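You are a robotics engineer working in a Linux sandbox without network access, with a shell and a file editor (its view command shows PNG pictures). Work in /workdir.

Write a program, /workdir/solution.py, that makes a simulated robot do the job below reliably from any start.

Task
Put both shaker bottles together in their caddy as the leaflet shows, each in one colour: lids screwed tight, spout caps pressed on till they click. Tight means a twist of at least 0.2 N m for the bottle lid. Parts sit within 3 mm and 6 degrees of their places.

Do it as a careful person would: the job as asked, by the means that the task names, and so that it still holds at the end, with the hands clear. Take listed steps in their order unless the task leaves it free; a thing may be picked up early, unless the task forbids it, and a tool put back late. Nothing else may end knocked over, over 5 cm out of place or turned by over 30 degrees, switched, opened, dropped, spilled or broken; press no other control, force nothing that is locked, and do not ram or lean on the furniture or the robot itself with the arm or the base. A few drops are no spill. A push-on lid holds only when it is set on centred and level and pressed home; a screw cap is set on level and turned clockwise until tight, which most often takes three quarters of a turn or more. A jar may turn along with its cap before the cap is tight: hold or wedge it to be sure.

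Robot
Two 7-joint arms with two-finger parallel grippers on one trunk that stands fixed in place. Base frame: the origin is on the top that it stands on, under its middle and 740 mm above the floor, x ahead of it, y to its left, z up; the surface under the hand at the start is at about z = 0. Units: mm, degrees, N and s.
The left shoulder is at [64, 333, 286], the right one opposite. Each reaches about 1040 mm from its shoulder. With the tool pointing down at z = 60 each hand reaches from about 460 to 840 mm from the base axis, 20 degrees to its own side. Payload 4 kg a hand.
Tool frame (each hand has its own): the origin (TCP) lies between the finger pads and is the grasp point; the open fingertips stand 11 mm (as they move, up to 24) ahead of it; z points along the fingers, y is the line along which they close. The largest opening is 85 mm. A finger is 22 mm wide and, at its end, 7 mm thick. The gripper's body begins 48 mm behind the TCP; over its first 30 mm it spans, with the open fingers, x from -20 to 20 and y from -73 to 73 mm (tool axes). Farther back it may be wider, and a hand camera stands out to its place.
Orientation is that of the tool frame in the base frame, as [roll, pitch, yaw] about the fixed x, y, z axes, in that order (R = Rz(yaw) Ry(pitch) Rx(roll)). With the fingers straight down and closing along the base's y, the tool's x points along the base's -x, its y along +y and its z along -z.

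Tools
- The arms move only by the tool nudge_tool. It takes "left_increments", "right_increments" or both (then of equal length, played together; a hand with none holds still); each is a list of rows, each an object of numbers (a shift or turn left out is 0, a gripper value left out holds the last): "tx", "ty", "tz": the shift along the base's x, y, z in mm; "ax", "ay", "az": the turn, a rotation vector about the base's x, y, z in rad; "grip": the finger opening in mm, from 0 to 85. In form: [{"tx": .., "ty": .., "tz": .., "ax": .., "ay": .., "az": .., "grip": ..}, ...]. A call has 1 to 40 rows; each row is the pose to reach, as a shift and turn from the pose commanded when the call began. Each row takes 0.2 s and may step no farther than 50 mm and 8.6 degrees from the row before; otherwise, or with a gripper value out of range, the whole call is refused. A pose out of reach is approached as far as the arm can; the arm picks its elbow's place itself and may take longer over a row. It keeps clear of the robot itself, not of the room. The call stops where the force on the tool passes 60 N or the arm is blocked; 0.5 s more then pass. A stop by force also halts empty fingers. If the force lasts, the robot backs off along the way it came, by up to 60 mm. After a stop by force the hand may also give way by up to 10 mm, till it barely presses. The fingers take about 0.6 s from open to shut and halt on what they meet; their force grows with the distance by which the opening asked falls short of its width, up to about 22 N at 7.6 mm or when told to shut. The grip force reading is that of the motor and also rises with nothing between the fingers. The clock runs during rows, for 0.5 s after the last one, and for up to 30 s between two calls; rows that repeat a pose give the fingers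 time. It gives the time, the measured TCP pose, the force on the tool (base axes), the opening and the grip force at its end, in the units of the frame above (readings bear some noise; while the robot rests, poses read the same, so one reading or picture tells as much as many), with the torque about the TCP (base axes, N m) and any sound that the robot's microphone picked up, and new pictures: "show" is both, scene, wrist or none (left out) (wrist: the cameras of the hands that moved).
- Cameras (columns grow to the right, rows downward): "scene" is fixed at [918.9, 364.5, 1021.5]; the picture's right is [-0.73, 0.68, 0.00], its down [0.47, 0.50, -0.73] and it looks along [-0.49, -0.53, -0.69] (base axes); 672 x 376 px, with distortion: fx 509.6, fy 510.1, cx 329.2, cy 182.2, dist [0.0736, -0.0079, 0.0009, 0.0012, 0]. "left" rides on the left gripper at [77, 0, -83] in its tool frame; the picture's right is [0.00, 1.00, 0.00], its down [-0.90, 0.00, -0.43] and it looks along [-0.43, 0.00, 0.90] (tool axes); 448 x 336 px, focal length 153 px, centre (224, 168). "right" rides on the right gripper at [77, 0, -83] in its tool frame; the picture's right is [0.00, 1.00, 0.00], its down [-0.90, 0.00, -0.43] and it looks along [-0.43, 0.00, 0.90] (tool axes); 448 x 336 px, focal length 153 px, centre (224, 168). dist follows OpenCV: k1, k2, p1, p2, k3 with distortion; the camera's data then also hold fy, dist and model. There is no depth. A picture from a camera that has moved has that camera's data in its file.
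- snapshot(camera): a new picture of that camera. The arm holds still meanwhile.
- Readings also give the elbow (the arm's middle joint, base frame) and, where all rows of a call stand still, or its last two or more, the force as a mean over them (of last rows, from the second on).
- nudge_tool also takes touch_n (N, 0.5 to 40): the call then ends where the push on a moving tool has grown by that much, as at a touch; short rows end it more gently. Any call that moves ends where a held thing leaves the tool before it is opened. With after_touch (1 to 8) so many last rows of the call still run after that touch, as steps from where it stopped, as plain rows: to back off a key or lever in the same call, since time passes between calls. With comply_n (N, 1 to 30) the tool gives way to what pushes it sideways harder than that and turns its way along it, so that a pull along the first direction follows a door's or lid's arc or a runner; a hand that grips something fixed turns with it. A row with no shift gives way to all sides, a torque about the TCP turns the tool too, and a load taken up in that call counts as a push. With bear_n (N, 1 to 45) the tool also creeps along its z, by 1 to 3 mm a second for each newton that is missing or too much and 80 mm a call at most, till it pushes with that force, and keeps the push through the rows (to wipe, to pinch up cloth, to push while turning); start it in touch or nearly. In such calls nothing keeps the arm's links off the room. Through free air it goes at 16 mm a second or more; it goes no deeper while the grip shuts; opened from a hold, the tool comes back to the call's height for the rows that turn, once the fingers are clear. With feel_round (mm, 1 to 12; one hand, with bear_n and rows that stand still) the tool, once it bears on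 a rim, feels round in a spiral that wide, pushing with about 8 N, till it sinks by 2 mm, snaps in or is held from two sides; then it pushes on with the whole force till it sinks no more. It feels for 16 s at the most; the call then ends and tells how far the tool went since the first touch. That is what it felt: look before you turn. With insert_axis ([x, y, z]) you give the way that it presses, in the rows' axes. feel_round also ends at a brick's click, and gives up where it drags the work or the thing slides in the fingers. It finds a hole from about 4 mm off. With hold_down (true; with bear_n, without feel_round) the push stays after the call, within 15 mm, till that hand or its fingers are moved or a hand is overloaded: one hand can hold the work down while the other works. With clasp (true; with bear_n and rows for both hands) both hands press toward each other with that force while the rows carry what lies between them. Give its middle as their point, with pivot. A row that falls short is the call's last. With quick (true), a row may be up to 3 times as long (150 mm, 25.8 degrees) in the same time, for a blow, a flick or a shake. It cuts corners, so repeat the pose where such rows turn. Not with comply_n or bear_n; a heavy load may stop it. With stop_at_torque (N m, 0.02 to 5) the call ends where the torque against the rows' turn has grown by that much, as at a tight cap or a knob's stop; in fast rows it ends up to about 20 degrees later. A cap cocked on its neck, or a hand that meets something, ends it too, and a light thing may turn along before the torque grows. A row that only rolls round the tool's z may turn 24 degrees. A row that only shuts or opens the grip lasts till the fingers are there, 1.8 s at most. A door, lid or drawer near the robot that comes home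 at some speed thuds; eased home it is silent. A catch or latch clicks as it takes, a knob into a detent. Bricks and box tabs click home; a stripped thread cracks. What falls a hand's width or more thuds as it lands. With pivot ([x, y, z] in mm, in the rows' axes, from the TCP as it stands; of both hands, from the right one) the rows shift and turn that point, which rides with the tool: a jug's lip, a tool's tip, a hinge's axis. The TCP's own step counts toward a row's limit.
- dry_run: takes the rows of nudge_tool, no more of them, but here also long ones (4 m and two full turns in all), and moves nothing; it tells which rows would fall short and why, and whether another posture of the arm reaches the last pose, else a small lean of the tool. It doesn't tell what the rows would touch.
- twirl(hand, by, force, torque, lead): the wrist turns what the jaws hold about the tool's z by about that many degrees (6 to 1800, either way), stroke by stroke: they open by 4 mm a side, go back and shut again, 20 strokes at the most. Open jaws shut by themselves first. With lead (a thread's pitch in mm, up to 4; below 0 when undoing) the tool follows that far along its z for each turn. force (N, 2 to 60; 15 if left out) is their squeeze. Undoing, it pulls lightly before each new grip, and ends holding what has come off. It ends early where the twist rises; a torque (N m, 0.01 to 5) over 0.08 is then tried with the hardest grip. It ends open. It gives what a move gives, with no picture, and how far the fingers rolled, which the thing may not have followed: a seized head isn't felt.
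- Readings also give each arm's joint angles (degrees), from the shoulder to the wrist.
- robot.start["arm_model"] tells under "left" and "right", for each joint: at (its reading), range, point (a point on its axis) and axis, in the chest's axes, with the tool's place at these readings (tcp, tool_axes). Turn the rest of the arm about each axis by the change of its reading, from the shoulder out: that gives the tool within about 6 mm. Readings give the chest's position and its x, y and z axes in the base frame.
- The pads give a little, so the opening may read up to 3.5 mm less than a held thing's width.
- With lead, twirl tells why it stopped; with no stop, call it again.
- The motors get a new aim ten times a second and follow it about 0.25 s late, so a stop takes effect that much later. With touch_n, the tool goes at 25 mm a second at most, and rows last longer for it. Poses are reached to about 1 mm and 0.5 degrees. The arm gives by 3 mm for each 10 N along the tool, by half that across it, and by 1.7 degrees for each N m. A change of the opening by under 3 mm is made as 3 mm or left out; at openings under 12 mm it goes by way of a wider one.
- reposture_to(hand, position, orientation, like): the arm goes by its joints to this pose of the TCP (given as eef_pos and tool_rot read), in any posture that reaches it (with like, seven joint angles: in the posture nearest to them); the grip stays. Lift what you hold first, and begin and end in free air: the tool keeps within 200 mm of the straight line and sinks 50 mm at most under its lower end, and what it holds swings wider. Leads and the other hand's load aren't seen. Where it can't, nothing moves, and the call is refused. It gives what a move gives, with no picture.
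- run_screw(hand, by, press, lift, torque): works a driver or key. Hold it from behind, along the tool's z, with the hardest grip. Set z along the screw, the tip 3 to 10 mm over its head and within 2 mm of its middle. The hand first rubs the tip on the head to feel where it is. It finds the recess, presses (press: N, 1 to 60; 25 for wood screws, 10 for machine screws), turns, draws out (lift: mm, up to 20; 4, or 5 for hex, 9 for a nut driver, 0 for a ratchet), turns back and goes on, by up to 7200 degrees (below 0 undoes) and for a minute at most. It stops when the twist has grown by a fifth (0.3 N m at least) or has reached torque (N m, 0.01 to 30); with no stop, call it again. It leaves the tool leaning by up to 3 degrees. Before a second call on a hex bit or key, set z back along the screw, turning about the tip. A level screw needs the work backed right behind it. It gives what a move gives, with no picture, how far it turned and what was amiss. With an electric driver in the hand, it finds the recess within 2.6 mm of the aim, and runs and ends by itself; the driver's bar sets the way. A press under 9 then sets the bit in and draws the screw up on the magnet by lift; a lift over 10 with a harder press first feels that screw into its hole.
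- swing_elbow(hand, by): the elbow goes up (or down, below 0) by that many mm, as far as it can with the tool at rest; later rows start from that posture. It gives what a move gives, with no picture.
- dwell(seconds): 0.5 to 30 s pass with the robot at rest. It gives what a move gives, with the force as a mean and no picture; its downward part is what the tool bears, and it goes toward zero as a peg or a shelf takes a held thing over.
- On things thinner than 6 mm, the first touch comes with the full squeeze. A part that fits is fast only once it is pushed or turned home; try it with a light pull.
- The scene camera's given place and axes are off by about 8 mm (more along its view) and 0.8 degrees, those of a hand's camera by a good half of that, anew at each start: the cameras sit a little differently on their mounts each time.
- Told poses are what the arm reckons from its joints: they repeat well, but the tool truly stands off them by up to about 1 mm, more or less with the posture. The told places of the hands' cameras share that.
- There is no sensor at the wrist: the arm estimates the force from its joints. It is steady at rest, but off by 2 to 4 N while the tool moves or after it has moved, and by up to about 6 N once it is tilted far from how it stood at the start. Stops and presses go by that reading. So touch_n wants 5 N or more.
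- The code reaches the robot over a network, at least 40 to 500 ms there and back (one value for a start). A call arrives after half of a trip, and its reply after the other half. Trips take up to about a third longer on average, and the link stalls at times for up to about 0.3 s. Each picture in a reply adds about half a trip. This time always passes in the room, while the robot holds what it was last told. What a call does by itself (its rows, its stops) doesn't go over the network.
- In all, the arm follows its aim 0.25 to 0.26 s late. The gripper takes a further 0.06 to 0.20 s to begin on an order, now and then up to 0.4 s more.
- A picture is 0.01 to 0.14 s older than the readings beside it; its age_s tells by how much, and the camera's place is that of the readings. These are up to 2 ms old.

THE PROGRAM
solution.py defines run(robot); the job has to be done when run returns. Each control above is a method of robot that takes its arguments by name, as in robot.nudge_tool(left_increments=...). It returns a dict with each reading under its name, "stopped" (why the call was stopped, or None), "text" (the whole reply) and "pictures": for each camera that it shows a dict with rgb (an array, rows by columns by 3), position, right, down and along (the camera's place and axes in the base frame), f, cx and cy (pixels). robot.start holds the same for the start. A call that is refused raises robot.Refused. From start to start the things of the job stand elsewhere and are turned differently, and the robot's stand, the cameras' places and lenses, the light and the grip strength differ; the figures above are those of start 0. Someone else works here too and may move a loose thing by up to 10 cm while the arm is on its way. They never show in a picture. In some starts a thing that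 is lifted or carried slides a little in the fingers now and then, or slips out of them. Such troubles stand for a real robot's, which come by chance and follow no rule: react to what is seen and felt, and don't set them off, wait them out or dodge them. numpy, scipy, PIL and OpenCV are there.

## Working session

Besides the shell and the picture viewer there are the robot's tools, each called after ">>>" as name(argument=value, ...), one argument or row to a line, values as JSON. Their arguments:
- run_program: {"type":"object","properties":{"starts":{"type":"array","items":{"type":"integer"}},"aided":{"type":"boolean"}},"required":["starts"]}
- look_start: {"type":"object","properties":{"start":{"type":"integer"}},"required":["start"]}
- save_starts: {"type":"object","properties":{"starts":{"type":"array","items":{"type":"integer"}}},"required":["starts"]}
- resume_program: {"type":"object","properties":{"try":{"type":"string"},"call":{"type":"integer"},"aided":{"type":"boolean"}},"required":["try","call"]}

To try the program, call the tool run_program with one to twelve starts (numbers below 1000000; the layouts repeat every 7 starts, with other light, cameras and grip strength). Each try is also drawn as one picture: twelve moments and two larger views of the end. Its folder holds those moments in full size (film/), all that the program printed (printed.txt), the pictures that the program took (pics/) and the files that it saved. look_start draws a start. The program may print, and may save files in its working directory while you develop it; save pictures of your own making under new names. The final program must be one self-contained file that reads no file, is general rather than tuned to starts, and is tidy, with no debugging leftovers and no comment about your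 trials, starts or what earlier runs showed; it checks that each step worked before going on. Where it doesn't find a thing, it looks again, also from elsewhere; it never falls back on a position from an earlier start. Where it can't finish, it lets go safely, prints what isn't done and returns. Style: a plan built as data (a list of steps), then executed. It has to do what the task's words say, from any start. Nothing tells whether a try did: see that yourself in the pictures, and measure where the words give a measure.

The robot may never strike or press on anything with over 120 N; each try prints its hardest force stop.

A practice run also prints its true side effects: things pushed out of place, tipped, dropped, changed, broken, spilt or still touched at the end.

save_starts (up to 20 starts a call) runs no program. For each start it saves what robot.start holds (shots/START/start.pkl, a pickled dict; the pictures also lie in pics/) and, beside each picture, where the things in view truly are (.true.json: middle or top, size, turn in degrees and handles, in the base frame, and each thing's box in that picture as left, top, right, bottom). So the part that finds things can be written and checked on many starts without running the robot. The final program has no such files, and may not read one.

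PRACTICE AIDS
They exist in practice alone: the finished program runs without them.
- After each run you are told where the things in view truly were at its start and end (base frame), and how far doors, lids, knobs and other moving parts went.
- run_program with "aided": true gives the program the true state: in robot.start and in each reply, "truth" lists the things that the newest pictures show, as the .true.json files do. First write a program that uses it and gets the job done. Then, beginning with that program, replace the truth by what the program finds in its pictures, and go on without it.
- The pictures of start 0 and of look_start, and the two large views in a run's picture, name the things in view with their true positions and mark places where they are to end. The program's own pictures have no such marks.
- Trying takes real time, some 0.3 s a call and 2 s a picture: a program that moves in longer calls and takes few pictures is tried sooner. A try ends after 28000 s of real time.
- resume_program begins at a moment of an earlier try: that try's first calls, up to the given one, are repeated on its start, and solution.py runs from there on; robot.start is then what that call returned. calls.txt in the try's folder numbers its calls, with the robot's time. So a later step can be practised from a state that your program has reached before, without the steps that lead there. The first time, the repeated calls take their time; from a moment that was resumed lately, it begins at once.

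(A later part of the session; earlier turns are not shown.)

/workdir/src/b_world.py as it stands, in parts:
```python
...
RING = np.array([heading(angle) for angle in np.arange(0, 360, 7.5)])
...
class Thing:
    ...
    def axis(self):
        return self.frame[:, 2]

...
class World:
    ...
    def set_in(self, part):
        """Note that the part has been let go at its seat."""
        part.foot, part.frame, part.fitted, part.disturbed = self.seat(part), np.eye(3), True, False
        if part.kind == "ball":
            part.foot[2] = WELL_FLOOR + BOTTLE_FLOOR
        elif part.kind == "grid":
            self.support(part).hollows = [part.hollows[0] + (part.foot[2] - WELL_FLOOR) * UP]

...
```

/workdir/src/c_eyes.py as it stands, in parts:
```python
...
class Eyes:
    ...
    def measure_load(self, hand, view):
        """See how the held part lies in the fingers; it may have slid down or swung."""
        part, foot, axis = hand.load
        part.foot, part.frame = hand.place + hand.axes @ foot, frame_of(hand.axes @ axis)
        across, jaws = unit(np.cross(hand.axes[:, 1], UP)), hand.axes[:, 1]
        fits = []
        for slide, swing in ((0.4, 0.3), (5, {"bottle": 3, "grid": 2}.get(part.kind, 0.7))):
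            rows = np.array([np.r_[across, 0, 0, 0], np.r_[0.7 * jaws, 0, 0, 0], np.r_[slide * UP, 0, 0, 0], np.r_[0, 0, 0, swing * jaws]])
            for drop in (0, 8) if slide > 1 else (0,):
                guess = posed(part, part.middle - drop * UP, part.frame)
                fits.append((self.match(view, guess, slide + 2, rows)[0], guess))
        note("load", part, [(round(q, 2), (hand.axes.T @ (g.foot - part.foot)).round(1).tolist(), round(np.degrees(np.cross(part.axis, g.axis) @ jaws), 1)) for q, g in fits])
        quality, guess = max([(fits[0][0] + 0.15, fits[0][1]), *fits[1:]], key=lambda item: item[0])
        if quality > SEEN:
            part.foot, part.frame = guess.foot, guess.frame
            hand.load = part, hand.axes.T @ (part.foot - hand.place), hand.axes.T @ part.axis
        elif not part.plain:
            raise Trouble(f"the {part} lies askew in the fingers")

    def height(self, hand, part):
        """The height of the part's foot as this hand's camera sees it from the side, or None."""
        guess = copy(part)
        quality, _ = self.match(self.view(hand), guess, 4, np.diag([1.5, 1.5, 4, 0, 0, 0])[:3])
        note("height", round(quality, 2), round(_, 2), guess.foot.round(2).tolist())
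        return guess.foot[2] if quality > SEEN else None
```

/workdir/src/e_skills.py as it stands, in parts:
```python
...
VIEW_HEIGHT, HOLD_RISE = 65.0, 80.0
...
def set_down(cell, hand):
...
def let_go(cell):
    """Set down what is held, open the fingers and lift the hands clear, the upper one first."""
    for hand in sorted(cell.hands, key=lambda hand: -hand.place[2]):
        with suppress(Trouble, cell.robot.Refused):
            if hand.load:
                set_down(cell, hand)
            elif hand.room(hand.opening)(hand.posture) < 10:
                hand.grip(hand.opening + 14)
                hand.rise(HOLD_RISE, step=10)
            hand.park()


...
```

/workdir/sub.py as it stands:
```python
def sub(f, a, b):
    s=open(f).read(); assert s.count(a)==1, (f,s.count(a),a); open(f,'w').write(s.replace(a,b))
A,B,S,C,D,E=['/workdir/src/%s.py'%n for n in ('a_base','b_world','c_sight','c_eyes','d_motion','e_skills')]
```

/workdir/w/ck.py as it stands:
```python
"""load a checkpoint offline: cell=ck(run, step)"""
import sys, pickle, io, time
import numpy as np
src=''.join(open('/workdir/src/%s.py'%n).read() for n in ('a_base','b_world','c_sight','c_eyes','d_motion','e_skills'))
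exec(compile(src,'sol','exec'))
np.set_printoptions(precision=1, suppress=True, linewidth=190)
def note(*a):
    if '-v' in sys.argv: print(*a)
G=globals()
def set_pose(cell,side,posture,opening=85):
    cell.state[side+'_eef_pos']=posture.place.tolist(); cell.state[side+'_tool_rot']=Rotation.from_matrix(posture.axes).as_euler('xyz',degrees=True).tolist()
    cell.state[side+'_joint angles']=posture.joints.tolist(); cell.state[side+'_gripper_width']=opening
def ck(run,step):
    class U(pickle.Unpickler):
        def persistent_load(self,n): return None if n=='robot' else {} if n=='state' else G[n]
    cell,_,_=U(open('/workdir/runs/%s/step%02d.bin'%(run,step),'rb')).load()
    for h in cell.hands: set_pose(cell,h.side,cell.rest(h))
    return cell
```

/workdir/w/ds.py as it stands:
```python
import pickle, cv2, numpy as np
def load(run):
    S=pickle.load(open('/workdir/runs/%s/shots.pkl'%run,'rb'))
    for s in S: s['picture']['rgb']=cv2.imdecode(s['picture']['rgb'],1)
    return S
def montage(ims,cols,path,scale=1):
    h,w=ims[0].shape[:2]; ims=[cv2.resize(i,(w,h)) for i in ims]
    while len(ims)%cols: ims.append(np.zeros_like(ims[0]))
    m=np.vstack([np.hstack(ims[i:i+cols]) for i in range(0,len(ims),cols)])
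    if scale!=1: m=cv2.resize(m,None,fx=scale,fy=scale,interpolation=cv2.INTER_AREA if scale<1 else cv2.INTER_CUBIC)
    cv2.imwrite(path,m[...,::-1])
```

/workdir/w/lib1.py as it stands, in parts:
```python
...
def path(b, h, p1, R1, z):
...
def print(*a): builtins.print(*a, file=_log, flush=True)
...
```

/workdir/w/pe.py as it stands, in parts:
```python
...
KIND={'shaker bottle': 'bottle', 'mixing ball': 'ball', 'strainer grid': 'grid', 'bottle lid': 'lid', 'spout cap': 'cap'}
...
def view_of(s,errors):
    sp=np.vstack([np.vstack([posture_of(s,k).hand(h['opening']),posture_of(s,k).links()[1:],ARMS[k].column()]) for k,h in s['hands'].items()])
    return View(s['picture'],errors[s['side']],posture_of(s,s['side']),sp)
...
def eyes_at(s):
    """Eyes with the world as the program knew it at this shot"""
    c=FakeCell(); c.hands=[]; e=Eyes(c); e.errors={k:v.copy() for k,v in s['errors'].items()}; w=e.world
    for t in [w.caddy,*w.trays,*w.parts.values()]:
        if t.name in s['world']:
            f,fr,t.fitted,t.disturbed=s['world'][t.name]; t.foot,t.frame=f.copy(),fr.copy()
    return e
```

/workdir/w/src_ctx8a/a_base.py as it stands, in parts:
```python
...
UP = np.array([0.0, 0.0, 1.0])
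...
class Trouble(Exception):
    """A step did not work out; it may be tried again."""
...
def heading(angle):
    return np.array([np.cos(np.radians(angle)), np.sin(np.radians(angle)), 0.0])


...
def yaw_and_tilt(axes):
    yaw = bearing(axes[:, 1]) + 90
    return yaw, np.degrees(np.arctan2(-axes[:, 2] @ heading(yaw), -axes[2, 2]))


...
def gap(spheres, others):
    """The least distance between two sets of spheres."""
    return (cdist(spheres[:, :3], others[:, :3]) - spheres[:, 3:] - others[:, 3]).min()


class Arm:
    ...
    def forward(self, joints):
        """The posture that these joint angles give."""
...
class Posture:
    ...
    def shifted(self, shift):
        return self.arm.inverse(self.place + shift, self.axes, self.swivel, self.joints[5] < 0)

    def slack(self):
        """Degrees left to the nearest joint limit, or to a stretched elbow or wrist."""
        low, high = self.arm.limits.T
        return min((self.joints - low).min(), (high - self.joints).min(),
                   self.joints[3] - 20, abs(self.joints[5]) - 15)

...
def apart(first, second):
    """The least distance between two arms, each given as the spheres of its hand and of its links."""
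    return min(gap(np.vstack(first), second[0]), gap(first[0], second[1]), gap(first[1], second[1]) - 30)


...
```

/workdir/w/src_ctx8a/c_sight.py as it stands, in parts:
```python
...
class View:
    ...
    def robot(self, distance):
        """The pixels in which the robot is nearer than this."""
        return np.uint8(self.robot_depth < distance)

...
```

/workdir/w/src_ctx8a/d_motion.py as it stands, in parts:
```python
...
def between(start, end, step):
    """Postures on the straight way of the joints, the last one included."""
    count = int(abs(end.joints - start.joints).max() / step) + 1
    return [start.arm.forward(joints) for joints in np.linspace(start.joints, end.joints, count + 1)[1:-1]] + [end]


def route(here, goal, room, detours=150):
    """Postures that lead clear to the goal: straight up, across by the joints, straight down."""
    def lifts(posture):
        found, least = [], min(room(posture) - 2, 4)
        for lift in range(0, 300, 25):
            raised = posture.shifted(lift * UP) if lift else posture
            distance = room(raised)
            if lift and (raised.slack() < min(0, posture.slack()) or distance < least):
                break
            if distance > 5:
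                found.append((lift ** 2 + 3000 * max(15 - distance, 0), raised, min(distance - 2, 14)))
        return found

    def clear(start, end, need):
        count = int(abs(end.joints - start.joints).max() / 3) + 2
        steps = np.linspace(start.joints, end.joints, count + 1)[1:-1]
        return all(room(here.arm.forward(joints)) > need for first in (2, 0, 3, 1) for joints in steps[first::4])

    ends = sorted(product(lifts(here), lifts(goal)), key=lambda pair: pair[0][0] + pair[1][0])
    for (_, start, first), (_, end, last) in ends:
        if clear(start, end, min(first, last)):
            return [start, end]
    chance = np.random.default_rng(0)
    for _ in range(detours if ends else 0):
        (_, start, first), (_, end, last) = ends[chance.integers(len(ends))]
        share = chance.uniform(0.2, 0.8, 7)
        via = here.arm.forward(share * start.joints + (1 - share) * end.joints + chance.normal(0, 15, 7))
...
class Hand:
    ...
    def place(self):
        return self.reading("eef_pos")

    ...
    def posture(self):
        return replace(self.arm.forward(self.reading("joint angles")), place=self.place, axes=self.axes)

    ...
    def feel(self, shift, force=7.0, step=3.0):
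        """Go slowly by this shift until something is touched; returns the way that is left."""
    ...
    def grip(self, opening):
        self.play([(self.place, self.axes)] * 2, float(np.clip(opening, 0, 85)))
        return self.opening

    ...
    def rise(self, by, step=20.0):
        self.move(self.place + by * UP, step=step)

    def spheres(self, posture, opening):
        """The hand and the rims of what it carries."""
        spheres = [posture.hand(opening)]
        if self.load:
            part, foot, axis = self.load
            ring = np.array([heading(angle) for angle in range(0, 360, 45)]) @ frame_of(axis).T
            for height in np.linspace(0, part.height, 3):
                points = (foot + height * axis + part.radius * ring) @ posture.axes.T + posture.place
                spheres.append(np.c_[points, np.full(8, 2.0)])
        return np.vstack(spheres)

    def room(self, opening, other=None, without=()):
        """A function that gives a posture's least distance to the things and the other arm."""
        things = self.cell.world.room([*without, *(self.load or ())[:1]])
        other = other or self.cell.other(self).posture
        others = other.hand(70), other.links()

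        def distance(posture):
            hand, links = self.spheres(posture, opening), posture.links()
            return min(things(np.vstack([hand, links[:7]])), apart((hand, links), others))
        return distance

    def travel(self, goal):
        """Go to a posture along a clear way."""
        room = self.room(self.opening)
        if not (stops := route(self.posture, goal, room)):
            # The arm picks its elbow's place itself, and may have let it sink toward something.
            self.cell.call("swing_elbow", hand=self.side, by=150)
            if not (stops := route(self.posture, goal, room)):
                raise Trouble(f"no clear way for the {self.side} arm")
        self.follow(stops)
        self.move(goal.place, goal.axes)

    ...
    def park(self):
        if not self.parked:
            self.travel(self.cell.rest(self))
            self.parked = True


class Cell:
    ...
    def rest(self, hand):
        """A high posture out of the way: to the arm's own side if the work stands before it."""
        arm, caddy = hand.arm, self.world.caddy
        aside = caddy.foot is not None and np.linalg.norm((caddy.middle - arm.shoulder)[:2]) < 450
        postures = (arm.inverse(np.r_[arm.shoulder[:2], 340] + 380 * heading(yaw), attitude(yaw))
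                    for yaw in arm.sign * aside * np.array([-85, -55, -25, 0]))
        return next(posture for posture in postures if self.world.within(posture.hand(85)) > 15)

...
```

```bash
cd /workdir; sed -n '/STEP 8 /,$p' runs/031_start62/log.txt | grep -n "screw right\|rep l\|rep r" | head -24 | cut -c1-170; sed -n 695,720p runs/031_start62/log.txt | cut -c1-230; cd w; cat > x6.py <<'E'
from ck import *
cell=ck('031_start62',8); w=cell.world
lid=w.parts['lid','teal']; w.set_in(lid); lid.foot[2]-=6
L,R=cell.hands
set_pose(cell,'left',L.arm.forward(np.array([77,56,-6,40,3,70,10.])),72.7)
set_pose(cell,'right',R.arm.forward(np.array([-112,73,-31,118,-4,66,150.])),79.6)
room=L.room(72.7); here=L.posture; goal=cell.rest(L)
print('goal',goal.place,goal.joints,room(goal))
for lift in range(0,200,25):
    p=here.shifted(lift*UP) if lift else here
    hand,links=p.hand(72.7),p.links(); o=R.posture.hand(70),R.posture.links()
    print(lift,round(room(p),1),round(p.slack(),1),'things',w.room()(np.vstack([hand,links[:7]])).round(1),'apart',apart((hand,links),o).round(1), gap(links,o[1]).round(1))
    print('    ',np.round([room(q) for q in between(p,goal,3)]).tolist())
t=time.time(); print(route(here,goal,room),time.time()-t)
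E
python x6.py
```

```text
2: 582.8 #371    . rep l 0 [313.3, -122.0, 259.6] [70. 69.] F [-2.0, -1.3, -3.1] w 72.4 q [ 13  41 -21 102 -64  67 -78]   
3: 587.5 #372    . rep l 0 [439.6, 330.9, 340.5] [-0. -0.] F [-1.2, 0.1, -0.9] w 72.7 q [-2 10 -2 90  0 81  0]   
6: 592.6 #375    . rep r 0 [390.1, -537.7, 264.7] [-32.   5.] F [-1.5, 0.1, 0.2] w 82.4 q [-32  17   0  94   0  74   0]   
7: 595.7 #376    . rep r 0 [419.9, -194.5, 189.0] [22. 10.] F [-2.4, -0.5, -0.2] w 82.4 q [21 25  0 99  1 66  0]   
8: 598.7 #377    . rep r 0 [163.4, 18.9, 116.6] [75. 15.] F [0.0, 1.8, 0.0] w 82.4 q [ 73  32  -2 103   2  59   0]   
35: 630.0 #399    . rep r 0 [156.5, -381.6, 198.9] [-30.  15.] F [-0.8, 0.1, -0.2] w 85.0 q [-30  -6   0 137   0  64   0]   
39: 631.0 #401 screw right (np.float64(70.0), np.float64(-78.0)) -30 [ 186.9 -407.9   79.7] turner 250 -15
42: 640.9 #404    . rep r 0 [156.8, -369.9, 212.1] [16.  5.] F [-2.2, 1.8, -0.5] w 79.9 q [-68  19 -16 128  -8  79  73]   
43: 645.2 #405    . rep r 0 [186.9, -407.9, 259.6] [ 70. -78.] F [-0.9, 2.4, 0.6] w 79.9 q [-116   47  -43  122  -16   86  145]   
49: 657.1 #411    . rep l 0 [506.1, -44.8, 331.7] [-45.  -8.] F [-0.2, 0.1, 0.1] w 72.4 q [38 33 -2 57  0 83  5]   
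50: 659.8 #412    . rep l 0 [189.6, -397.7, 272.2] [270. -15.] F [-0.9, 0.0, -0.3] w 72.4 q [78 56 -2 24 -1 85 11]   
197: 809.4 #524 screw right (np.float64(70.0), np.float64(-78.0)) -30 [ 187.4 -408.2   79.7] turner 250 -15
208: 822.6 #532 screw right (np.float64(80.0), np.float64(-85.0)) -30 [ 188.7 -408.7   78.7] turner 50 29
219: 834.9 #540 screw right (np.float64(70.0), np.float64(-78.0)) -30 [ 187.4 -408.2   87.7] turner 250 -15
230: 847.6 #548 screw right (np.float64(80.0), np.float64(-85.0)) -30 [ 188.7 -408.7   78.7] turner 50 29
231: 853.1 #549    . rep l 0 [504.6, -49.2, 418.3] [-45. -10.] F [-0.9, -0.8, -1.0] w 85.3 q [39 33 -2 42 -1 96  5]   ['stops so far: 1']
232: 855.6 #550    . rep l 0 [439.4, 330.2, 390.7] [ 0. -0.] F [-0.7, -0.5, -0.5] w 85.3 q [ 2  9  3 82  0 90  1]   ['stops so far: 1']
235: 860.9 #553    . rep r 0 [189.0, -408.4, 158.7] [ 80. -85.] F [-0.6, -1.2, 1.2] w 79.2 q [-102   67  -32  115   -8   82  150]   ['stops so far: 1']
241: 873.9 #559    . rep l 0 [488.1, -46.1, 326.5] [35.  5.] F [0.0, -0.3, -1.1] w 72.4 q [ 37  27   1  69  -9  73 -68]   ['stops so far: 1']
242: 878.2 #560    . rep l 0 [191.8, -395.6, 297.7] [70. 29.] F [-0.5, 0.0, -1.6] w 72.4 q [  73   45    1   48  -20   65 -138]   ['stops so far: 1']
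291: 930.7 #599    . rep l 0 [487.6, -44.7, 327.5] [35.  5.] F [-1.2, -0.8, 0.0] w 71.6 q [ 36  27   0  68  -9  73 -69]   ['stops so far: 1']
292: 934.9 #600    . rep l 0 [440.1, 330.4, 339.7] [-0. -0.] F [1.3, -0.9, -0.7] w 71.6 q [ 0 10  0 90  0 80  0]   ['stops so far: 1']
297: 947.5 #604    . rep r 0 [92.9, -708.9, 340.3] [-85.  -0.] F [-1.3, 1.2, -1.2] w 79.6 q [-85   9   0  90   0  80   0]   ['stops so far: 1']
300: 952.7 #607    . rep l 0 [336.4, -44.2, 102.1] [-60.   0.] F [0.1, 0.8, 1.3] w 51.5 q [52 35 -2 99  1 46  5]   ['stops so far: 1']
 847.6 #548 STEP 8 screw teal lid
 847.6 #548 screw right (np.float64(80.0), np.float64(-85.0)) -30 [ 188.7 -408.7   78.7] turner 50 29
 853.1 #549    . rep l 0 [504.6, -49.2, 418.3] [-45. -10.] F [-0.9, -0.8, -1.0] w 85.3 q [39 33 -2 42 -1 96  5]   ['stops so far: 1']
 855.6 #550    . rep l 0 [439.4, 330.2, 390.7] [ 0. -0.] F [-0.7, -0.5, -0.5] w 85.3 q [ 2  9  3 82  0 90  1]   ['stops so far: 1']
 857.0 #551    . nud l 4 [440.2, 330.0, 339.3] [-0.  0.] F [-0.9, -0.8, 0.1] w 85.3 q [ 2 10  2 90  0 81  1]   ['stops so far: 1']
 858.1 #552    . nud r 2 [199.8, -418.2, 378.5] [ 65. -74.] F [-0.8, 1.2, 0.9] w 79.2 q [-114   22  -34  115  -28  108  148]   ['stops so far: 1']
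 860.9 #553    . rep r 0 [189.0, -408.4, 158.7] [ 80. -85.] F [-0.6, -1.2, 1.2] w 79.2 q [-102   67  -32  115   -8   82  150]   ['stops so far: 1']
 861.8 #554    . nud r 2 [187.7, -408.5, 159.0] [ 80. -85.] F [-0.6, -0.9, 0.9] w 79.2 q [-102   67  -32  115   -8   82  150]   ['stops so far: 1']
 862.8 #555    . nud r 2 [189.0, -408.8, 158.9] [ 80. -85.] F [-0.5, -0.8, 0.7] w 79.2 q [-102   67  -32  115   -8   82  150]   ['stops so far: 1']
 866.7 #556    . nud r 17 [189.2, -409.0, 78.1] [ 80. -85.] F [-1.8, 0.6, 0.7] w 79.2 q [-100   78  -29  109   -3   77  152] {'touch_n': 8}  ['stops so far: 1']
 868.6 #557    . nud r 2 [189.1, -409.0, 78.2] [ 80. -85.] F [-1.9, 0.7, 0.8] w 57.2 q [-100   78  -29  109   -3   77  152]   ['stops so far: 1']
 869.7 #558    . nud l 2 [440.3, 329.9, 339.5] [-0.  0.] F [-0.9, -0.7, 0.3] w 72.4 q [ 2 10  2 90  0 81  1]   ['stops so far: 1']
 873.9 #559    . rep l 0 [488.1, -46.1, 326.5] [35.  5.] F [0.0, -0.3, -1.1] w 72.4 q [ 37  27   1  69  -9  73 -68]   ['stops so far: 1']
 878.2 #560    . rep l 0 [191.8, -395.6, 297.7] [70. 29.] F [-0.5, 0.0, -1.6] w 72.4 q [  73   45    1   48  -20   65 -138]   ['stops so far: 1']
 879.7 #561    . nud l 5 [192.5, -394.8, 198.4] [70. 29.] F [-0.9, 0.6, -0.6] w 72.4 q [  72   48   -1   60  -22   50 -132]   ['stops so far: 1']
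 879.7 #562 look teal lid 0.88 0.71 [ 0.3 -0.8  0. ]
 879.7 #562 LOOK True teal lid err [-0.6 -0.6 -0.5] tilt 0/0.0 
 881.2 #563    . nud l 4 [192.4, -396.2, 162.1] [70. 29.] F [-1.3, 0.9, -1.5] w 72.4 q [  72   50   -1   63  -22   46 -130]   ['stops so far: 1']
 882.1 #564    . nud l 2 [192.6, -396.0, 163.3] [70. 29.] F [-1.1, 0.3, -1.7] w 72.4 q [  72   50   -2   62  -23   46 -130]   ['stops so far: 1']
 884.5 #565    . nud l 9 [192.6, -395.7, 137.9] [70. 29.] F [-1.4, 1.0, -1.0] w 72.4 q [  71   52   -2   64  -23   43 -128] {'touch_n': 7.0}  ['stops so far: 1']
 884.5 #566 height 0.9 0.75 [190.27, -400.37, 113.74]
 884.5 #566 TRUE lid 114.5 yaw 172.0 tilt 0
 885.5 #567    . nud l 2 [191.7, -396.1, 138.4] [70. 29.] F [-1.7, 1.0, -1.3] w 72.4 q [  72   52   -2   64  -23   43 -128]   ['stops so far: 1']
 886.5 #568    . nud l 2 [192.6, -395.8, 137.5] [70. 29.] F [-2.1, 0.6, -1.4] w 72.4 q [  72   52   -2   64  -23   43 -128]   ['stops so far: 1']
 888.3 #569    . nud l 2 [192.5, -395.6, 137.8] [70. 29.] F [-3.5, 1.3, -1.5] w 58.7 q [  71   52   -2   64  -23   43 -128]   ['stops so far: 1']
 889.9 #570    . nud l 8 [194.4, -397.3, 137.7] [53. 29.] F [-2.4, 1.5, -0.8] w 58.7 q [  67   57   -8   53  -21   55 -113] {'stop_at_torque': 0.75} stopped in row 5 (left hand): the torque grew by the amount asked; the commanded 
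goal [440. 330. 340.] [-0.2  9.5 -0.  89.8  0.  80.6  0.2] 55.02220716242721
0 2.3 20.0 things 12.4 apart 2.3 116.9
     [27.0, 55.0, 81.0, 98.0, 122.0, 131.0, 116.0, 103.0, 92.0, 83.0, 74.0, 66.0, 60.0, 57.0, 54.0, 49.0, 46.0, 46.0, 47.0, 50.0, 56.0, 48.0, 49.0, 51.0, 53.0, 55.0]
25 -1.6 16.1 things 12.4 apart -1.6 138.4
     [26.0, 56.0, 87.0, 115.0, 136.0, 141.0, 126.0, 112.0, 100.0, 91.0, 81.0, 73.0, 67.0, 63.0, 59.0, 54.0, 50.0, 49.0, 50.0, 53.0, 58.0, 50.0, 52.0, 53.0, 54.0, 55.0]
50 1.1 11.4 things 12.4 apart 1.1 160.5
     [27.0, 57.0, 89.0, 120.0, 152.0, 150.0, 134.0, 120.0, 108.0, 98.0, 87.0, 79.0, 72.0, 67.0, 64.0, 58.0, 54.0, 52.0, 53.0, 55.0, 59.0, 54.0, 55.0, 55.0, 55.0, 55.0]
75 5.1 5.4 things 12.8 apart 5.1 183.1
     [31.0, 60.0, 91.0, 122.0, 154.0, 158.0, 142.0, 127.0, 114.0, 104.0, 93.0, 84.0, 77.0, 71.0, 68.0, 60.0, 55.0, 53.0, 53.0, 55.0, 60.0, 58.0, 58.0, 57.0, 56.0, 55.0]
100 11.1 -3.3 things 16.4 apart 11.1 201.3
     [37.0, 66.0, 96.0, 128.0, 159.0, 167.0, 149.0, 134.0, 120.0, 109.0, 98.0, 88.0, 80.0, 74.0, 64.0, 57.0, 52.0, 49.0, 50.0, 52.0, 57.0, 63.0, 62.0, 60.0, 58.0, 55.0]
125 19.5 -20.0 things 21.8 apart 19.5 199.1
     [42.0, 67.0, 93.0, 119.0, 146.0, 172.0, 174.0, 158.0, 144.0, 130.0, 119.0, 109.0, 99.0, 90.0, 79.0, 68.0, 58.0, 51.0, 45.0, 42.0, 40.0, 41.0, 44.0, 49.0, 55.0, 64.0, 66.0, 63.0, 59.0, 55.0]
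150 32.6 -20.0 things 38.3 apart 32.6 215.2
     [48.0, 71.0, 97.0, 123.0, 149.0, 176.0, 185.0, 169.0, 154.0, 140.0, 128.0, 118.0, 108.0, 98.0, 84.0, 72.0, 62.0, 55.0, 49.0, 45.0, 44.0, 44.0, 47.0, 51.0, 57.0, 65.0, 68.0, 64.0, 59.0, 55.0]
175 46.2 -20.0 things 51.5 apart 46.2 231.3
     [56.0, 79.0, 103.0, 128.0, 154.0, 180.0, 195.0, 179.0, 164.0, 150.0, 138.0, 127.0, 116.0, 102.0, 88.0, 76.0, 66.0, 58.0, 52.0, 49.0, 47.0, 47.0, 49.0, 53.0, 59.0, 67.0, 69.0, 65.0, 60.0, 55.0]
None 0.006556272506713867
```

```bash
cd /workdir; python - <<'E'
from sub import *
sub(D,'''    def lifts(posture):
        found, least = [], min(room(posture) - 2, 4)
        for lift in range(0, 300, 25):
            raised = posture.shifted(lift * UP) if lift else posture
''','''    def lifts(posture, direction=UP, step=25):
        found, least = [], min(room(posture) - 2, 4)
        for lift in range(0, 12 * step, step):
            raised = posture.shifted(lift * direction) if lift else posture
''')
sub(D,'''    ends = sorted(product(lifts(here), lifts(goal)), key''','''    starts = lifts(here) or [start for aside in RING[::6] for start in lifts(here, aside, 8)]
    ends = sorted(product(starts, lifts(goal)), key''')
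sub(D,'"""Postures that lead clear to the goal: straight up, across by the joints, straight down."""','"""Postures that lead clear to the goal: straight up (or else aside), across by the joints, straight down."""')
sub(E,'''    """Set down what is held, open the fingers and lift the hands clear, the upper one first."""
    for hand in sorted(cell.hands, key=lambda hand: -hand.place[2]):
        with suppress(Trouble, cell.robot.Refused):
            if hand.load:
                set_down(cell, hand)
            elif hand.room(hand.opening)(hand.posture) < 10:
                hand.grip(hand.opening + 14)
                hand.rise(HOLD_RISE, step=10)
            hand.park()
''','''    """Set down what is held, open the fingers and take the hands clear, the upper one first if it can."""
    for hand in 2 * sorted(cell.hands, key=lambda hand: -hand.place[2]):
        with suppress(Trouble, cell.robot.Refused):
            if hand.load:
                set_down(cell, hand)
            elif hand.place[2] < 180 and cell.world.room()(hand.posture.hand(hand.opening)) < 10:
                hand.grip(hand.opening + 14)
                if hand.room(85, without=cell.world.parts.values())(hand.posture.shifted(HOLD_RISE * UP)) > -5:
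                    hand.feel(HOLD_RISE * UP, force=12, step=5)
            hand.park()
''')
E
cd w; python x6.py | tail -1 | cut -c1-400; cd ..; sed -n '/STEP 2 /,/STEP 3 /p' runs/031_start73/log.txt | grep -v "  \. nud r [12] .*\]   $" | cut -c1-250 | head -70
```

```text
       [ 0.,  0., -1.]]), joints=array([-0.2,  9.5, -0. , 89.8,  0. , 80.6,  0.2]), elbow=array([129.8, 335.4, 700.7]), swivel=0.0)] 0.04732871055603027
 167.6 #86 STEP 2 install teal bottle
 171.5 #88    . rep r 0 [217.6, -439.9, 181.3] [-38.  15.] F [-0.1, 0.8, -0.1] w 80.1 q [-38   7  -3 128   0  60  -3]   
 173.4 #89    . rep r 0 [179.7, -595.0, 197.0] [-75.   8.] F [1.6, 1.5, 1.1] w 80.1 q [-65  12   2 116  -2  60  -6]   
 174.4 #91 look teal bottle 0.89 1.0 [0.1 0.1 0. ]
 174.4 #91 LOOK True teal bottle err [ 0. -0.  0.] tilt 0/0.0 
 176.3 #92    . nud r 6 [179.6, -595.4, 142.4] [-75.   8.] F [-0.1, -1.1, 1.4] w 80.1 q [-65  18   3 121  -3  49  -6]   
 176.3 #93 look teal bottle 0.84 1.0 [-0. -0.  0.]
 176.3 #93 LOOK True teal bottle err [ 0.  -0.1  0. ] tilt 0/0.0 
 181.2 #95    . nud r 16 [180.1, -594.4, 96.1] [-75.   8.] F [-0.7, -1.0, 0.3] w 80.1 q [-65  24   3 125  -4  39  -4] {'touch_n': 6}  
 183.8 #97    . nud r 3 [180.0, -594.6, 121.4] [-75.   8.] F [-0.2, 0.9, 1.0] w 55.3 q [-65  20   3 123  -3  44  -4]   
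 186.6 #98    . nud r 11 [226.1, -405.2, 191.1] [-30.   8.] F [1.0, -1.2, -0.8] w 55.3 q [-40  -1 -15 133  -1  56  -4]   
 187.6 #100 load teal bottle [(np.float64(0.22), [-1.1, -0.6, 0.2], np.float64(-0.1)), (np.float64(0.37), [-2.4, -0.8, 5.4], np.float64(-2.5)), (np.float64(0.36), [-2.5, -0.8, 7.9], np.float64(-2.7))]
 187.6 #100 look caddy 0.78 0.64 [-0.2 -0.5  0. ]
 187.6 #100 LOOK True caddy err [0.1 0.3 0. ] tilt 0/0.0 yaw 0.4 | HELD teal bottle err [-1.5  1.4 25.4] tilt 0/0.4
 188.9 #101    . nud r 3 [253.1, -422.5, 192.0] [-30.   8.] F [-1.5, 1.3, -1.4] w 55.3 q [-40   3 -14 128   0  56  -4]   
 190.5 #102    . nud r 5 [252.9, -422.0, 132.7] [-30.   8.] F [-0.3, -1.1, -0.3] w 55.3 q [-41  12 -17 134   4  42  -9]   
 193.8 #105    . nud r 14 [252.9, -423.2, 128.0] [-30.   8.] F [-1.5, -0.9, 3.0] w 55.3 q [-41  12 -17 135   4  41  -8] {'touch_n': 7.0} stopped in row 4 (right hand): the force on the tool changed by as much as was asked; the commanded pose now l 
 194.9 #106    . nud r 12 [252.8, -423.1, 128.0] [-30.   8.] F [-1.2, -1.2, 2.9] w 55.3 q [-41  12 -17 135   4  41  -8] {'touch_n': 7.0} stopped in row 3 (right hand): the force on the tool changed by as much as was asked; the commanded pose now l 
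 194.9 #106 lower teal bottle [0. 0. 0.] short 25.6
 197.2 #108    . nud r 4 [252.5, -422.7, 191.9] [-30.   8.] F [-0.6, 0.2, -0.3] w 55.3 q [-43   3 -16 128   0  56  -4]   
 198.9 #109    . nud r 5 [227.2, -407.2, 191.1] [-30.   8.] F [1.0, -0.3, -1.0] w 55.3 q [-43   0 -16 132  -1  56  -3]   
 199.9 #111 load teal bottle [(np.float64(0.22), [-1.3, -0.0, 0.2], np.float64(-0.1)), (np.float64(0.3), [-3.6, -0.1, 4.5], np.float64(-3.6)), (np.float64(0.28), [-0.5, -0.0, 12.6], np.float64(-1.5))]
 199.9 #111 look caddy 0.8 0.64 [-0.1 -0.1  0. ]
 199.9 #111 LOOK True caddy err [-0.1  0.2  0. ] tilt 0/0.0 yaw 0.3 | HELD teal bottle err [-1.   1.5 25.5] tilt 2/0.3
 201.2 #112    . nud r 3 [254.3, -422.8, 191.2] [-30.   8.] F [-1.8, 0.3, 0.3] w 55.3 q [-42   4 -16 128   1  57  -4]   
 202.8 #113    . nud r 5 [253.6, -423.2, 133.9] [-30.   8.] F [-0.6, -0.3, 0.7] w 55.3 q [-40  12 -16 134   4  43  -8]   
 204.1 #114    . nud r 14 [253.7, -423.2, 128.3] [-30.   8.] F [-0.3, 0.1, 2.1] w 55.3 q [-40  13 -15 134   4  41  -8] {'touch_n': 7.0} stopped in row 4 (right hand): the force on the tool changed by as much as was asked; the commanded pose now l 
 205.2 #115    . nud r 12 [253.8, -423.2, 128.3] [-30.   8.] F [-0.4, 0.1, 2.2] w 55.3 q [-40  13 -15 135   4  41  -8] {'touch_n': 7.0} stopped in row 3 (right hand): the force on the tool changed by as much as was asked; the commanded pose now l 
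 205.2 #115 lower teal bottle [0. 0. 0.] short 25.9
 208.7 #118    . nud r 14 [254.8, -422.0, 128.2] [-30.   8.] F [-1.7, -1.4, -0.2] w 55.3 q [-40  12 -15 135   3  41  -8] {'touch_n': 7.0} stopped in row 4 (right hand): the force on the tool changed by as much as was asked; the commanded pose now l 
 209.7 #119    . nud r 12 [254.7, -422.0, 128.2] [-30.   8.] F [-1.4, -1.3, -0.2] w 55.3 q [-40  12 -15 135   3  41  -8] {'touch_n': 7.0} stopped in row 2 (right hand): the force on the tool changed by as much as was asked; the commanded pose now l 
 209.7 #119 lower teal bottle [1.  0.8 0. ] short 25.8
 214.0 #123    . nud r 14 [252.9, -421.5, 128.1] [-30.   8.] F [-0.3, 0.1, 1.8] w 55.3 q [-39  12 -15 135   4  41  -8] {'touch_n': 7.0} stopped in row 4 (right hand): the force on the tool changed by as much as was asked; the commanded pose now l 
 215.1 #124    . nud r 12 [252.9, -421.5, 128.1] [-30.   8.] F [-0.3, 0.1, 1.8] w 55.3 q [-39  12 -15 135   4  41  -8] {'touch_n': 7.0} stopped in row 2 (right hand): the force on the tool changed by as much as was asked; the commanded pose now l 
 215.1 #124 lower teal bottle [-0.2  1.3  0. ] short 25.7
 218.4 #127    . nud r 14 [252.5, -422.7, 128.0] [-30.   8.] F [0.5, -0.3, 0.5] w 55.3 q [-39  12 -15 135   4  41  -8] {'touch_n': 7.0} stopped in row 4 (right hand): the force on the tool changed by as much as was asked; the commanded pose now l 
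 219.4 #128    . nud r 12 [252.5, -422.7, 128.0] [-30.   8.] F [0.6, -0.7, 0.5] w 55.3 q [-39  12 -15 135   4  41  -8] {'touch_n': 7.0} stopped in row 2 (right hand): the force on the tool changed by as much as was asked; the commanded pose now l 
 219.4 #128 lower teal bottle [-1.2  0.5  0. ] short 25.6
 222.7 #131    . nud r 14 [253.1, -423.6, 128.0] [-30.   8.] F [-0.8, 0.0, 0.5] w 55.3 q [-39  12 -14 135   4  41  -8] {'touch_n': 7.0} stopped in row 4 (right hand): the force on the tool changed by as much as was asked; the commanded pose now l 
 223.8 #132    . nud r 12 [253.1, -423.5, 128.0] [-30.   8.] F [-0.2, 0.2, 0.8] w 55.3 q [-39  12 -14 135   4  41  -8] {'touch_n': 7.0} stopped in row 3 (right hand): the force on the tool changed by as much as was asked; the commanded pose now l 
 223.8 #132 lower teal bottle [-1.  -0.8  0. ] short 25.6
 229.0 #137    . nud r 14 [253.7, -424.1, 128.6] [-30.   8.] F [1.5, 0.2, 2.3] w 55.3 q [-39  12 -14 135   4  41  -8] {'touch_n': 7.0} stopped in row 4 (right hand): the force on the tool changed by as much as was asked; the commanded pose now l 
 230.1 #138    . nud r 12 [253.8, -424.2, 128.6] [-30.   8.] F [1.2, -0.8, 2.0] w 55.3 q [-39  12 -14 135   4  41  -8] {'touch_n': 7.0} stopped in row 2 (right hand): the force on the tool changed by as much as was asked; the commanded pose now l 
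 230.1 #138 lower teal bottle [ 0.2 -1.3  0. ] short 26.2
 233.4 #141    . nud r 14 [255.0, -423.5, 128.6] [-30.   8.] F [-0.9, -0.1, 2.2] w 55.3 q [-39  12 -14 135   4  41  -8] {'touch_n': 7.0} stopped in row 4 (right hand): the force on the tool changed by as much as was asked; the commanded pose now l 
 234.4 #142    . nud r 12 [255.0, -423.5, 128.6] [-30.   8.] F [-0.6, -0.3, 1.9] w 55.3 q [-39  12 -14 135   4  41  -8] {'touch_n': 7.0} stopped in row 2 (right hand): the force on the tool changed by as much as was asked; the commanded pose now l 
 234.4 #142 lower teal bottle [ 1.2 -0.5  0. ] short 26.2
 236.8 #144    . nud r 4 [255.0, -423.8, 192.6] [-30.   8.] F [-1.0, -0.4, -0.3] w 55.3 q [-40   3 -14 128   0  57  -5]   
 238.2 #145    . nud r 4 [227.7, -408.4, 190.9] [-30.   8.] F [0.9, -1.4, -0.6] w 55.3 q [-40  -1 -14 132  -1  56  -3]   
 239.2 #147 load teal bottle [(np.float64(0.17), [-1.0, 0.1, 0.2], np.float64(-0.1)), (np.float64(0.28), [-4.7, 0.5, 5.6], np.float64(-4.4)), (np.float64(0.27), [0.5, 0.0, 13.0], np.float64(-1.0))]
 239.2 #147 TROUBLE the teal bottle lies askew in the fingers
 242.8 #148    . nud r 14 [191.5, -643.0, 139.8] [-60.   8.] F [-1.3, 0.8, -0.2] w 55.3 q [-64  23   4 113  -1  52   8]   
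 246.0 #150    . nud r 17 [192.5, -642.0, 122.5] [-60.   8.] F [-0.8, -0.4, 1.0] w 55.3 q [-63  25   4 115  -1  48   8] {'touch_n': 5} stopped in row 8 (right hand): the force on the tool changed by as much as was asked; the commanded pose now l 
 247.1 #151    . nud r 11 [192.6, -642.2, 122.5] [-60.   8.] F [0.1, -0.8, 0.3] w 55.3 q [-63  25   4 115  -1  48   8] {'touch_n': 5} stopped in row 2 (right hand): the force on the tool changed by as much as was asked; the commanded pose now l 
 250.4 #153    . nud r 8 [192.4, -642.0, 182.8] [-60.   8.] F [-0.1, 0.1, -0.2] w 69.2 q [-63  18   5 110  -1  59   8]   
 252.4 #154    . rep r 0 [92.9, -708.6, 340.5] [-85.  -0.] F [0.1, -0.2, -0.9] w 69.2 q [-82   9   3  90   0  81   1]   
 253.4 #155 STEP 2 install teal bottle
 256.7 #156    . rep r 0 [201.0, -617.5, 260.5] [248.  -0.] F [-0.5, -1.6, -0.2] w 69.2 q [-66   5  -2 110   0  65 -48]   
 263.4 #159    . rep r 0 [168.3, -631.7, 259.6] [-22.  -0.] F [1.6, 0.6, 0.6] w 69.2 q [-73   5  -2 110   0  64  48]   
 264.4 #161 found teal bottle 0.67 [ 191.8 -640.5    4.6] [-0. -0.  1.]
 264.4 #161 SEARCH True teal bottle err [ 0.7 -0.5  0. ] tilt 0/0.0 [ 191.7 -640.5    4. ] [0.0, 0.0, 1.0] False
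 269.5 #163    . rep r 0 [191.6, -640.4, 197.3] [-60.   8.] F [0.4, -0.8, 1.9] w 79.2 q [-65  17   2 109   0  62   7]   
 270.5 #165 look teal bottle 0.85 1.0 [-0.2  0.2  0. ]
 270.5 #165 LOOK True teal bottle err [ 0.6 -0.4  0. ] tilt 0/0.0 
 272.4 #166    . nud r 6 [191.8, -640.4, 142.9] [-60.   8.] F [0.0, 0.5, 1.9] w 79.2 q [-65  22   3 114   0  52   7]   
 272.4 #167 look teal bottle 0.83 1.0 [ 0.  -0.2  0. ]
 272.4 #167 LOOK True teal bottle err [ 0.6 -0.5  0. ] tilt 0/0.0 
 277.3 #169    . nud r 16 [191.2, -639.8, 96.0] [-60.   8.] F [-0.2, -0.4, 0.8] w 79.2 q [-64  28   3 117   0  43   7] {'touch_n': 6}  
 280.4 #171    . nud r 3 [190.8, -640.3, 120.6] [-60.   8.] F [-0.2, -0.9, -1.9] w 56.4 q [-64  25   3 115   0  48   7]   
 283.2 #172    . nud r 11 [222.5, -413.2, 191.1] [-15.   8.] F [0.4, -1.2, -0.3] w 56.4 q [-40  -1 -14 133   1  56  10]   
```

```bash
cd /workdir; python - <<'E'
from sub import *
sub(C,'''            for drop in (0, 8) if slide > 1 else (0,):
''','''            for drop in np.arange(0, part.height / 2.5 + 2, 8) if slide > 1 else (0,):
''')
sub(D,'''    def spheres(self, posture, opening):
        """The hand and the rims of what it carries."""''','''    def spheres(self, posture, opening, sag):
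        """The hand and the rims of what it carries, which may hang lower by this share of its height."""''')
sub(D,'np.linspace(0, part.height, 3)','np.linspace(-sag, 1, 3) * part.height')
sub(D,'def room(self, opening, other=None, without=()):','def room(self, opening, other=None, without=(), sag=0.0):')
sub(D,'self.spheres(posture, opening), posture.links()','self.spheres(posture, opening, sag), posture.links()')
sub(D,'''        room = self.room(self.opening)
        if not (stops''','''        room = self.room(self.opening, sag=0.2)
        if not (stops''')
E
cd w; cat > x7.py <<'E'
"""replay measure_load against the truth"""
from pe import *
import glob, os, pe, types
from multiprocessing import Pool
exec('class Trouble(Exception): pass',pe.__dict__) if not hasattr(pe,'Trouble') else None
def one(run):
    S=load(run); out=[]; errs=[]
    for s in S:
        h=s['hands'][s['side']]
        if not h['load'] or not s['truth'] or 'stays' not in s['tag']: continue
        e=eyes_at(s); v=view_of(s,e.errors); kind,col,foot,axis=h['load']; p=e.world.parts[kind,col]
        hand=types.SimpleNamespace(load=(p,foot,axis),place=h['place'],axes=h['axes'])
        nominal=h['place']+h['axes']@(foot+axis*p.height/2)
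        ts=[t for t in s['truth'] if KIND.get(t['name'])==kind and 'size' in t]
        if not ts: continue
        t=min(ts,key=lambda t:np.linalg.norm(t['centre']-nominal)); c=np.array(t['centre'])
        if np.linalg.norm(c-nominal)>60: continue
        log=[]; pe.note=lambda *a: log.append(a)
        try: e.measure_load(hand,v); r=''
        except Trouble: r='ASKEW'
        err=p.middle-c; errs.append(np.linalg.norm(err))
        if np.linalg.norm(c-nominal)>4 or np.linalg.norm(err)>3.5 or r:
            hd=heading(yaw_and_tilt(h['axes'])[0])
            out.append('%s #%d %s tool tilt %.0f slide(out,z) %.1f %.1f tilt %s | err %s %.1f %s %s'%(run,s['call'],p,yaw_and_tilt(h['axes'])[1],(c-nominal)@hd,(c-nominal)[2],t['tilt'],err.round(1),np.degrees(np.arccos(p.axis[2].clip(-1,1))),r,[float(f[0]) for f in log[0][2]]))
    return out,errs
if __name__=='__main__':
    runs=[os.path.basename(d) for p in sys.argv[1:] for d in sorted(glob.glob('../runs/'+p))]; E=[]
    for r,e in Pool(2).imap(one,runs):
        E+=e
        if r: print('\n'.join(r),flush=True)
    print(len(E),np.percentile(E,[50,90,99]))
E
python x7.py '024_*' '029_*' '030_*' '031_*'
```

```text
024_start7 #70 yellow bottle tool tilt 22 slide(out,z) 2.1 -8.4 tilt 6 | err [-2.8 -1.7 -2.1] 2.6  [0.26, 0.36, 0.68, 0.71, 0.53, 0.34, 0.26]
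024_start7 #144 ball for the teal bottle tool tilt 8 slide(out,z) 1.2 4.3 tilt 1 | err [-1.2  0.4 -0.8] 0.1  [0.69, 0.85, 0.43]
024_start7 #359 teal lid tool tilt 15 slide(out,z) -0.1 -4.6 tilt 1 | err [-1.2  0.8 -0.7] 0.4  [0.35, 0.83, 0.83]
029_start45 #384 teal lid tool tilt -0 slide(out,z) -0.6 4.7 tilt 0 | err [-0.3  0.3 -1.2] 0.6  [0.66, 0.91, 0.61]
029_start46 #202 ball for the teal bottle tool tilt 8 slide(out,z) 1.4 3.9 tilt 0 | err [-1.3  0.6 -3.9] 0.1  [0.0, 0.0, 0.0]
029_start49 #209 teal grid tool tilt -8 slide(out,z) -0.7 0.4 tilt 0 | err [-0.   0.7 -5.9] 2.3  [0.45, 0.64, 0.64]
029_start52 #95 teal bottle tool tilt 8 slide(out,z) 3.3 3.3 tilt 0 | err [-5.3  2.6 -2.8] 0.3  [0.57, 0.58, 0.31, 0.42, 0.46, 0.47, 0.44, 0.17]
030_start46 #380 teal lid tool tilt 15 slide(out,z) 5.3 -4.8 tilt 6 | err [-3.5  1.4 -2.3] 0.7  [0.08, 0.68, 0.74]
030_start49 #199 teal grid tool tilt -8 slide(out,z) -0.9 0.3 tilt 0 | err [-0.4  0.6 -6.6] 1.6  [0.42, 0.6, 0.6]
030_start63 #107 teal bottle tool tilt 22 slide(out,z) -1.2 -6.7 tilt 3 | err [-1.  -0.1 -0.4] 0.6  [0.3, 0.68, 0.73, 0.41, 0.44, 0.2, 0.14, 0.12]
031_start62 #207 teal grid tool tilt 15 slide(out,z) 0.2 -5.0 tilt 0 | err [-1.  -0.1 -1.2] 0.6  [0.56, 0.86, 0.87]
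031_start68 #147 ball for the teal bottle tool tilt 8 slide(out,z) 1.3 3.4 tilt 0 | err [-2.8  1.2 -3. ] 0.3  [0.77, 0.84, 0.74]
031_start70 #171 yellow grid tool tilt -0 slide(out,z) 0.6 -4.5 tilt 0 | err [ 0.1 -0.2  4.3] 0.5  [0.65, 0.75, 0.79]
031_start70 #195 teal grid tool tilt -8 slide(out,z) 0.7 -4.7 tilt 0 | err [ 0.1  0.6 -1.9] 2.2  [0.59, 0.77, 0.8]
031_start73 #100 teal bottle tool tilt 8 slide(out,z) 0.9 -25.4 tilt 0 | err [-0.9  0.8 -0.4] 1.3  [0.22, 0.37, 0.36, 0.31, 0.77, 0.64, 0.39, 0.39]
031_start73 #111 teal bottle tool tilt 8 slide(out,z) 0.4 -25.5 tilt 2 | err [-1.1  0.9 -0.2] 0.2  [0.22, 0.3, 0.28, 0.58, 0.67, 0.68, 0.39, 0.38]
031_start73 #147 teal bottle tool tilt 8 slide(out,z) 1.2 -25.4 tilt 2 | err [-1.1  1.5 -0.9] 0.6  [0.17, 0.28, 0.27, 0.3, 0.7, 0.67, 0.32, 0.33]
414 [0.89 1.64 4.31]
```

```bash
cd /workdir; ls; ls src; wc -l src/*; cat mk.sh; cat final.py; cat st.sh
```

```text
final.py
mk.sh
pics
res.sh
runs
shots
solution.py
src
st.sh
start0
sub.py
w
a_base.py
b_world.py
c_eyes.py
c_sight.py
c_stub.py
d_motion.py
dev.py
e_skills.py
  197 src/a_base.py
  243 src/b_world.py
  339 src/c_eyes.py
  194 src/c_sight.py
   75 src/c_stub.py
  228 src/d_motion.py
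  103 src/dev.py
  431 src/e_skills.py
 1810 total
cd /workdir; cat src/a_base.py src/b_world.py src/c_sight.py src/c_eyes.py src/d_motion.py src/e_skills.py src/dev.py > solution.py; for x in "$@"; do echo "$x" >> solution.py; done; python -c "import ast;ast.parse(open('solution.py').read())"
import ast, re
src = ''.join(open(f'src/{n}.py').read() for n in ('a_base','b_world','c_sight','c_eyes','d_motion','e_skills'))
out = [l for l in src.split('\n') if not re.match(r'\s*(note|checkpoint)\(', l)]
text = '\n'.join(out)
tree = ast.parse(text)
open('solution.py','w').write(text)
names = {n.id for n in ast.walk(tree) if isinstance(n, ast.Name) and isinstance(n.ctx, ast.Load)} | {n.attr for n in ast.walk(tree) if isinstance(n, ast.Attribute)}
for n in ast.walk(tree):
    if isinstance(n, (ast.FunctionDef, ast.ClassDef)) and n.name not in names and not n.name.startswith('__') and n.name != 'run': print('unused def', n.name)
    if isinstance(n, (ast.Import, ast.ImportFrom)):
        for a in n.names:
            if (a.asname or a.name) not in names: print('unused import', a.name)
    if isinstance(n, ast.FunctionDef):
        loads = {m.id for m in ast.walk(n) if isinstance(m, ast.Name) and isinstance(m.ctx, ast.Load)}
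        for m in ast.walk(n):
            if isinstance(m, ast.Name) and isinstance(m.ctx, ast.Store) and m.id not in loads and m.id != '_': print('unused local', n.name, m.id)
        for a in n.args.args:
            if a.arg not in loads and a.arg not in ('self',): print('unused arg', n.name, a.arg)
for n in tree.body:
    if isinstance(n, ast.Assign):
        for m in ast.walk(n):
            if isinstance(m, ast.Name) and isinstance(m.ctx, ast.Store) and m.id not in names: print('unused global', m.id)
print(len(out), 'lines; longest', max(map(len, out)))
# summary of runs: sh st.sh 024
for d in /workdir/runs/$1_*; do echo "== $d: $(tail -1 $d/log.txt)"; grep -h "TROUBLE\|doubt\|crack\|LOOK False\|NOT DONE\|Traceback\|HEARD\|left the tool" $d/log.txt | cut -c1-200; grep " lower " $d/log.txt | grep -v "\[0. 0. 0.\]" | cut -c1-150; sed -n '/STEP 1 /,$p' $d/log.txt | grep " found "; done
```

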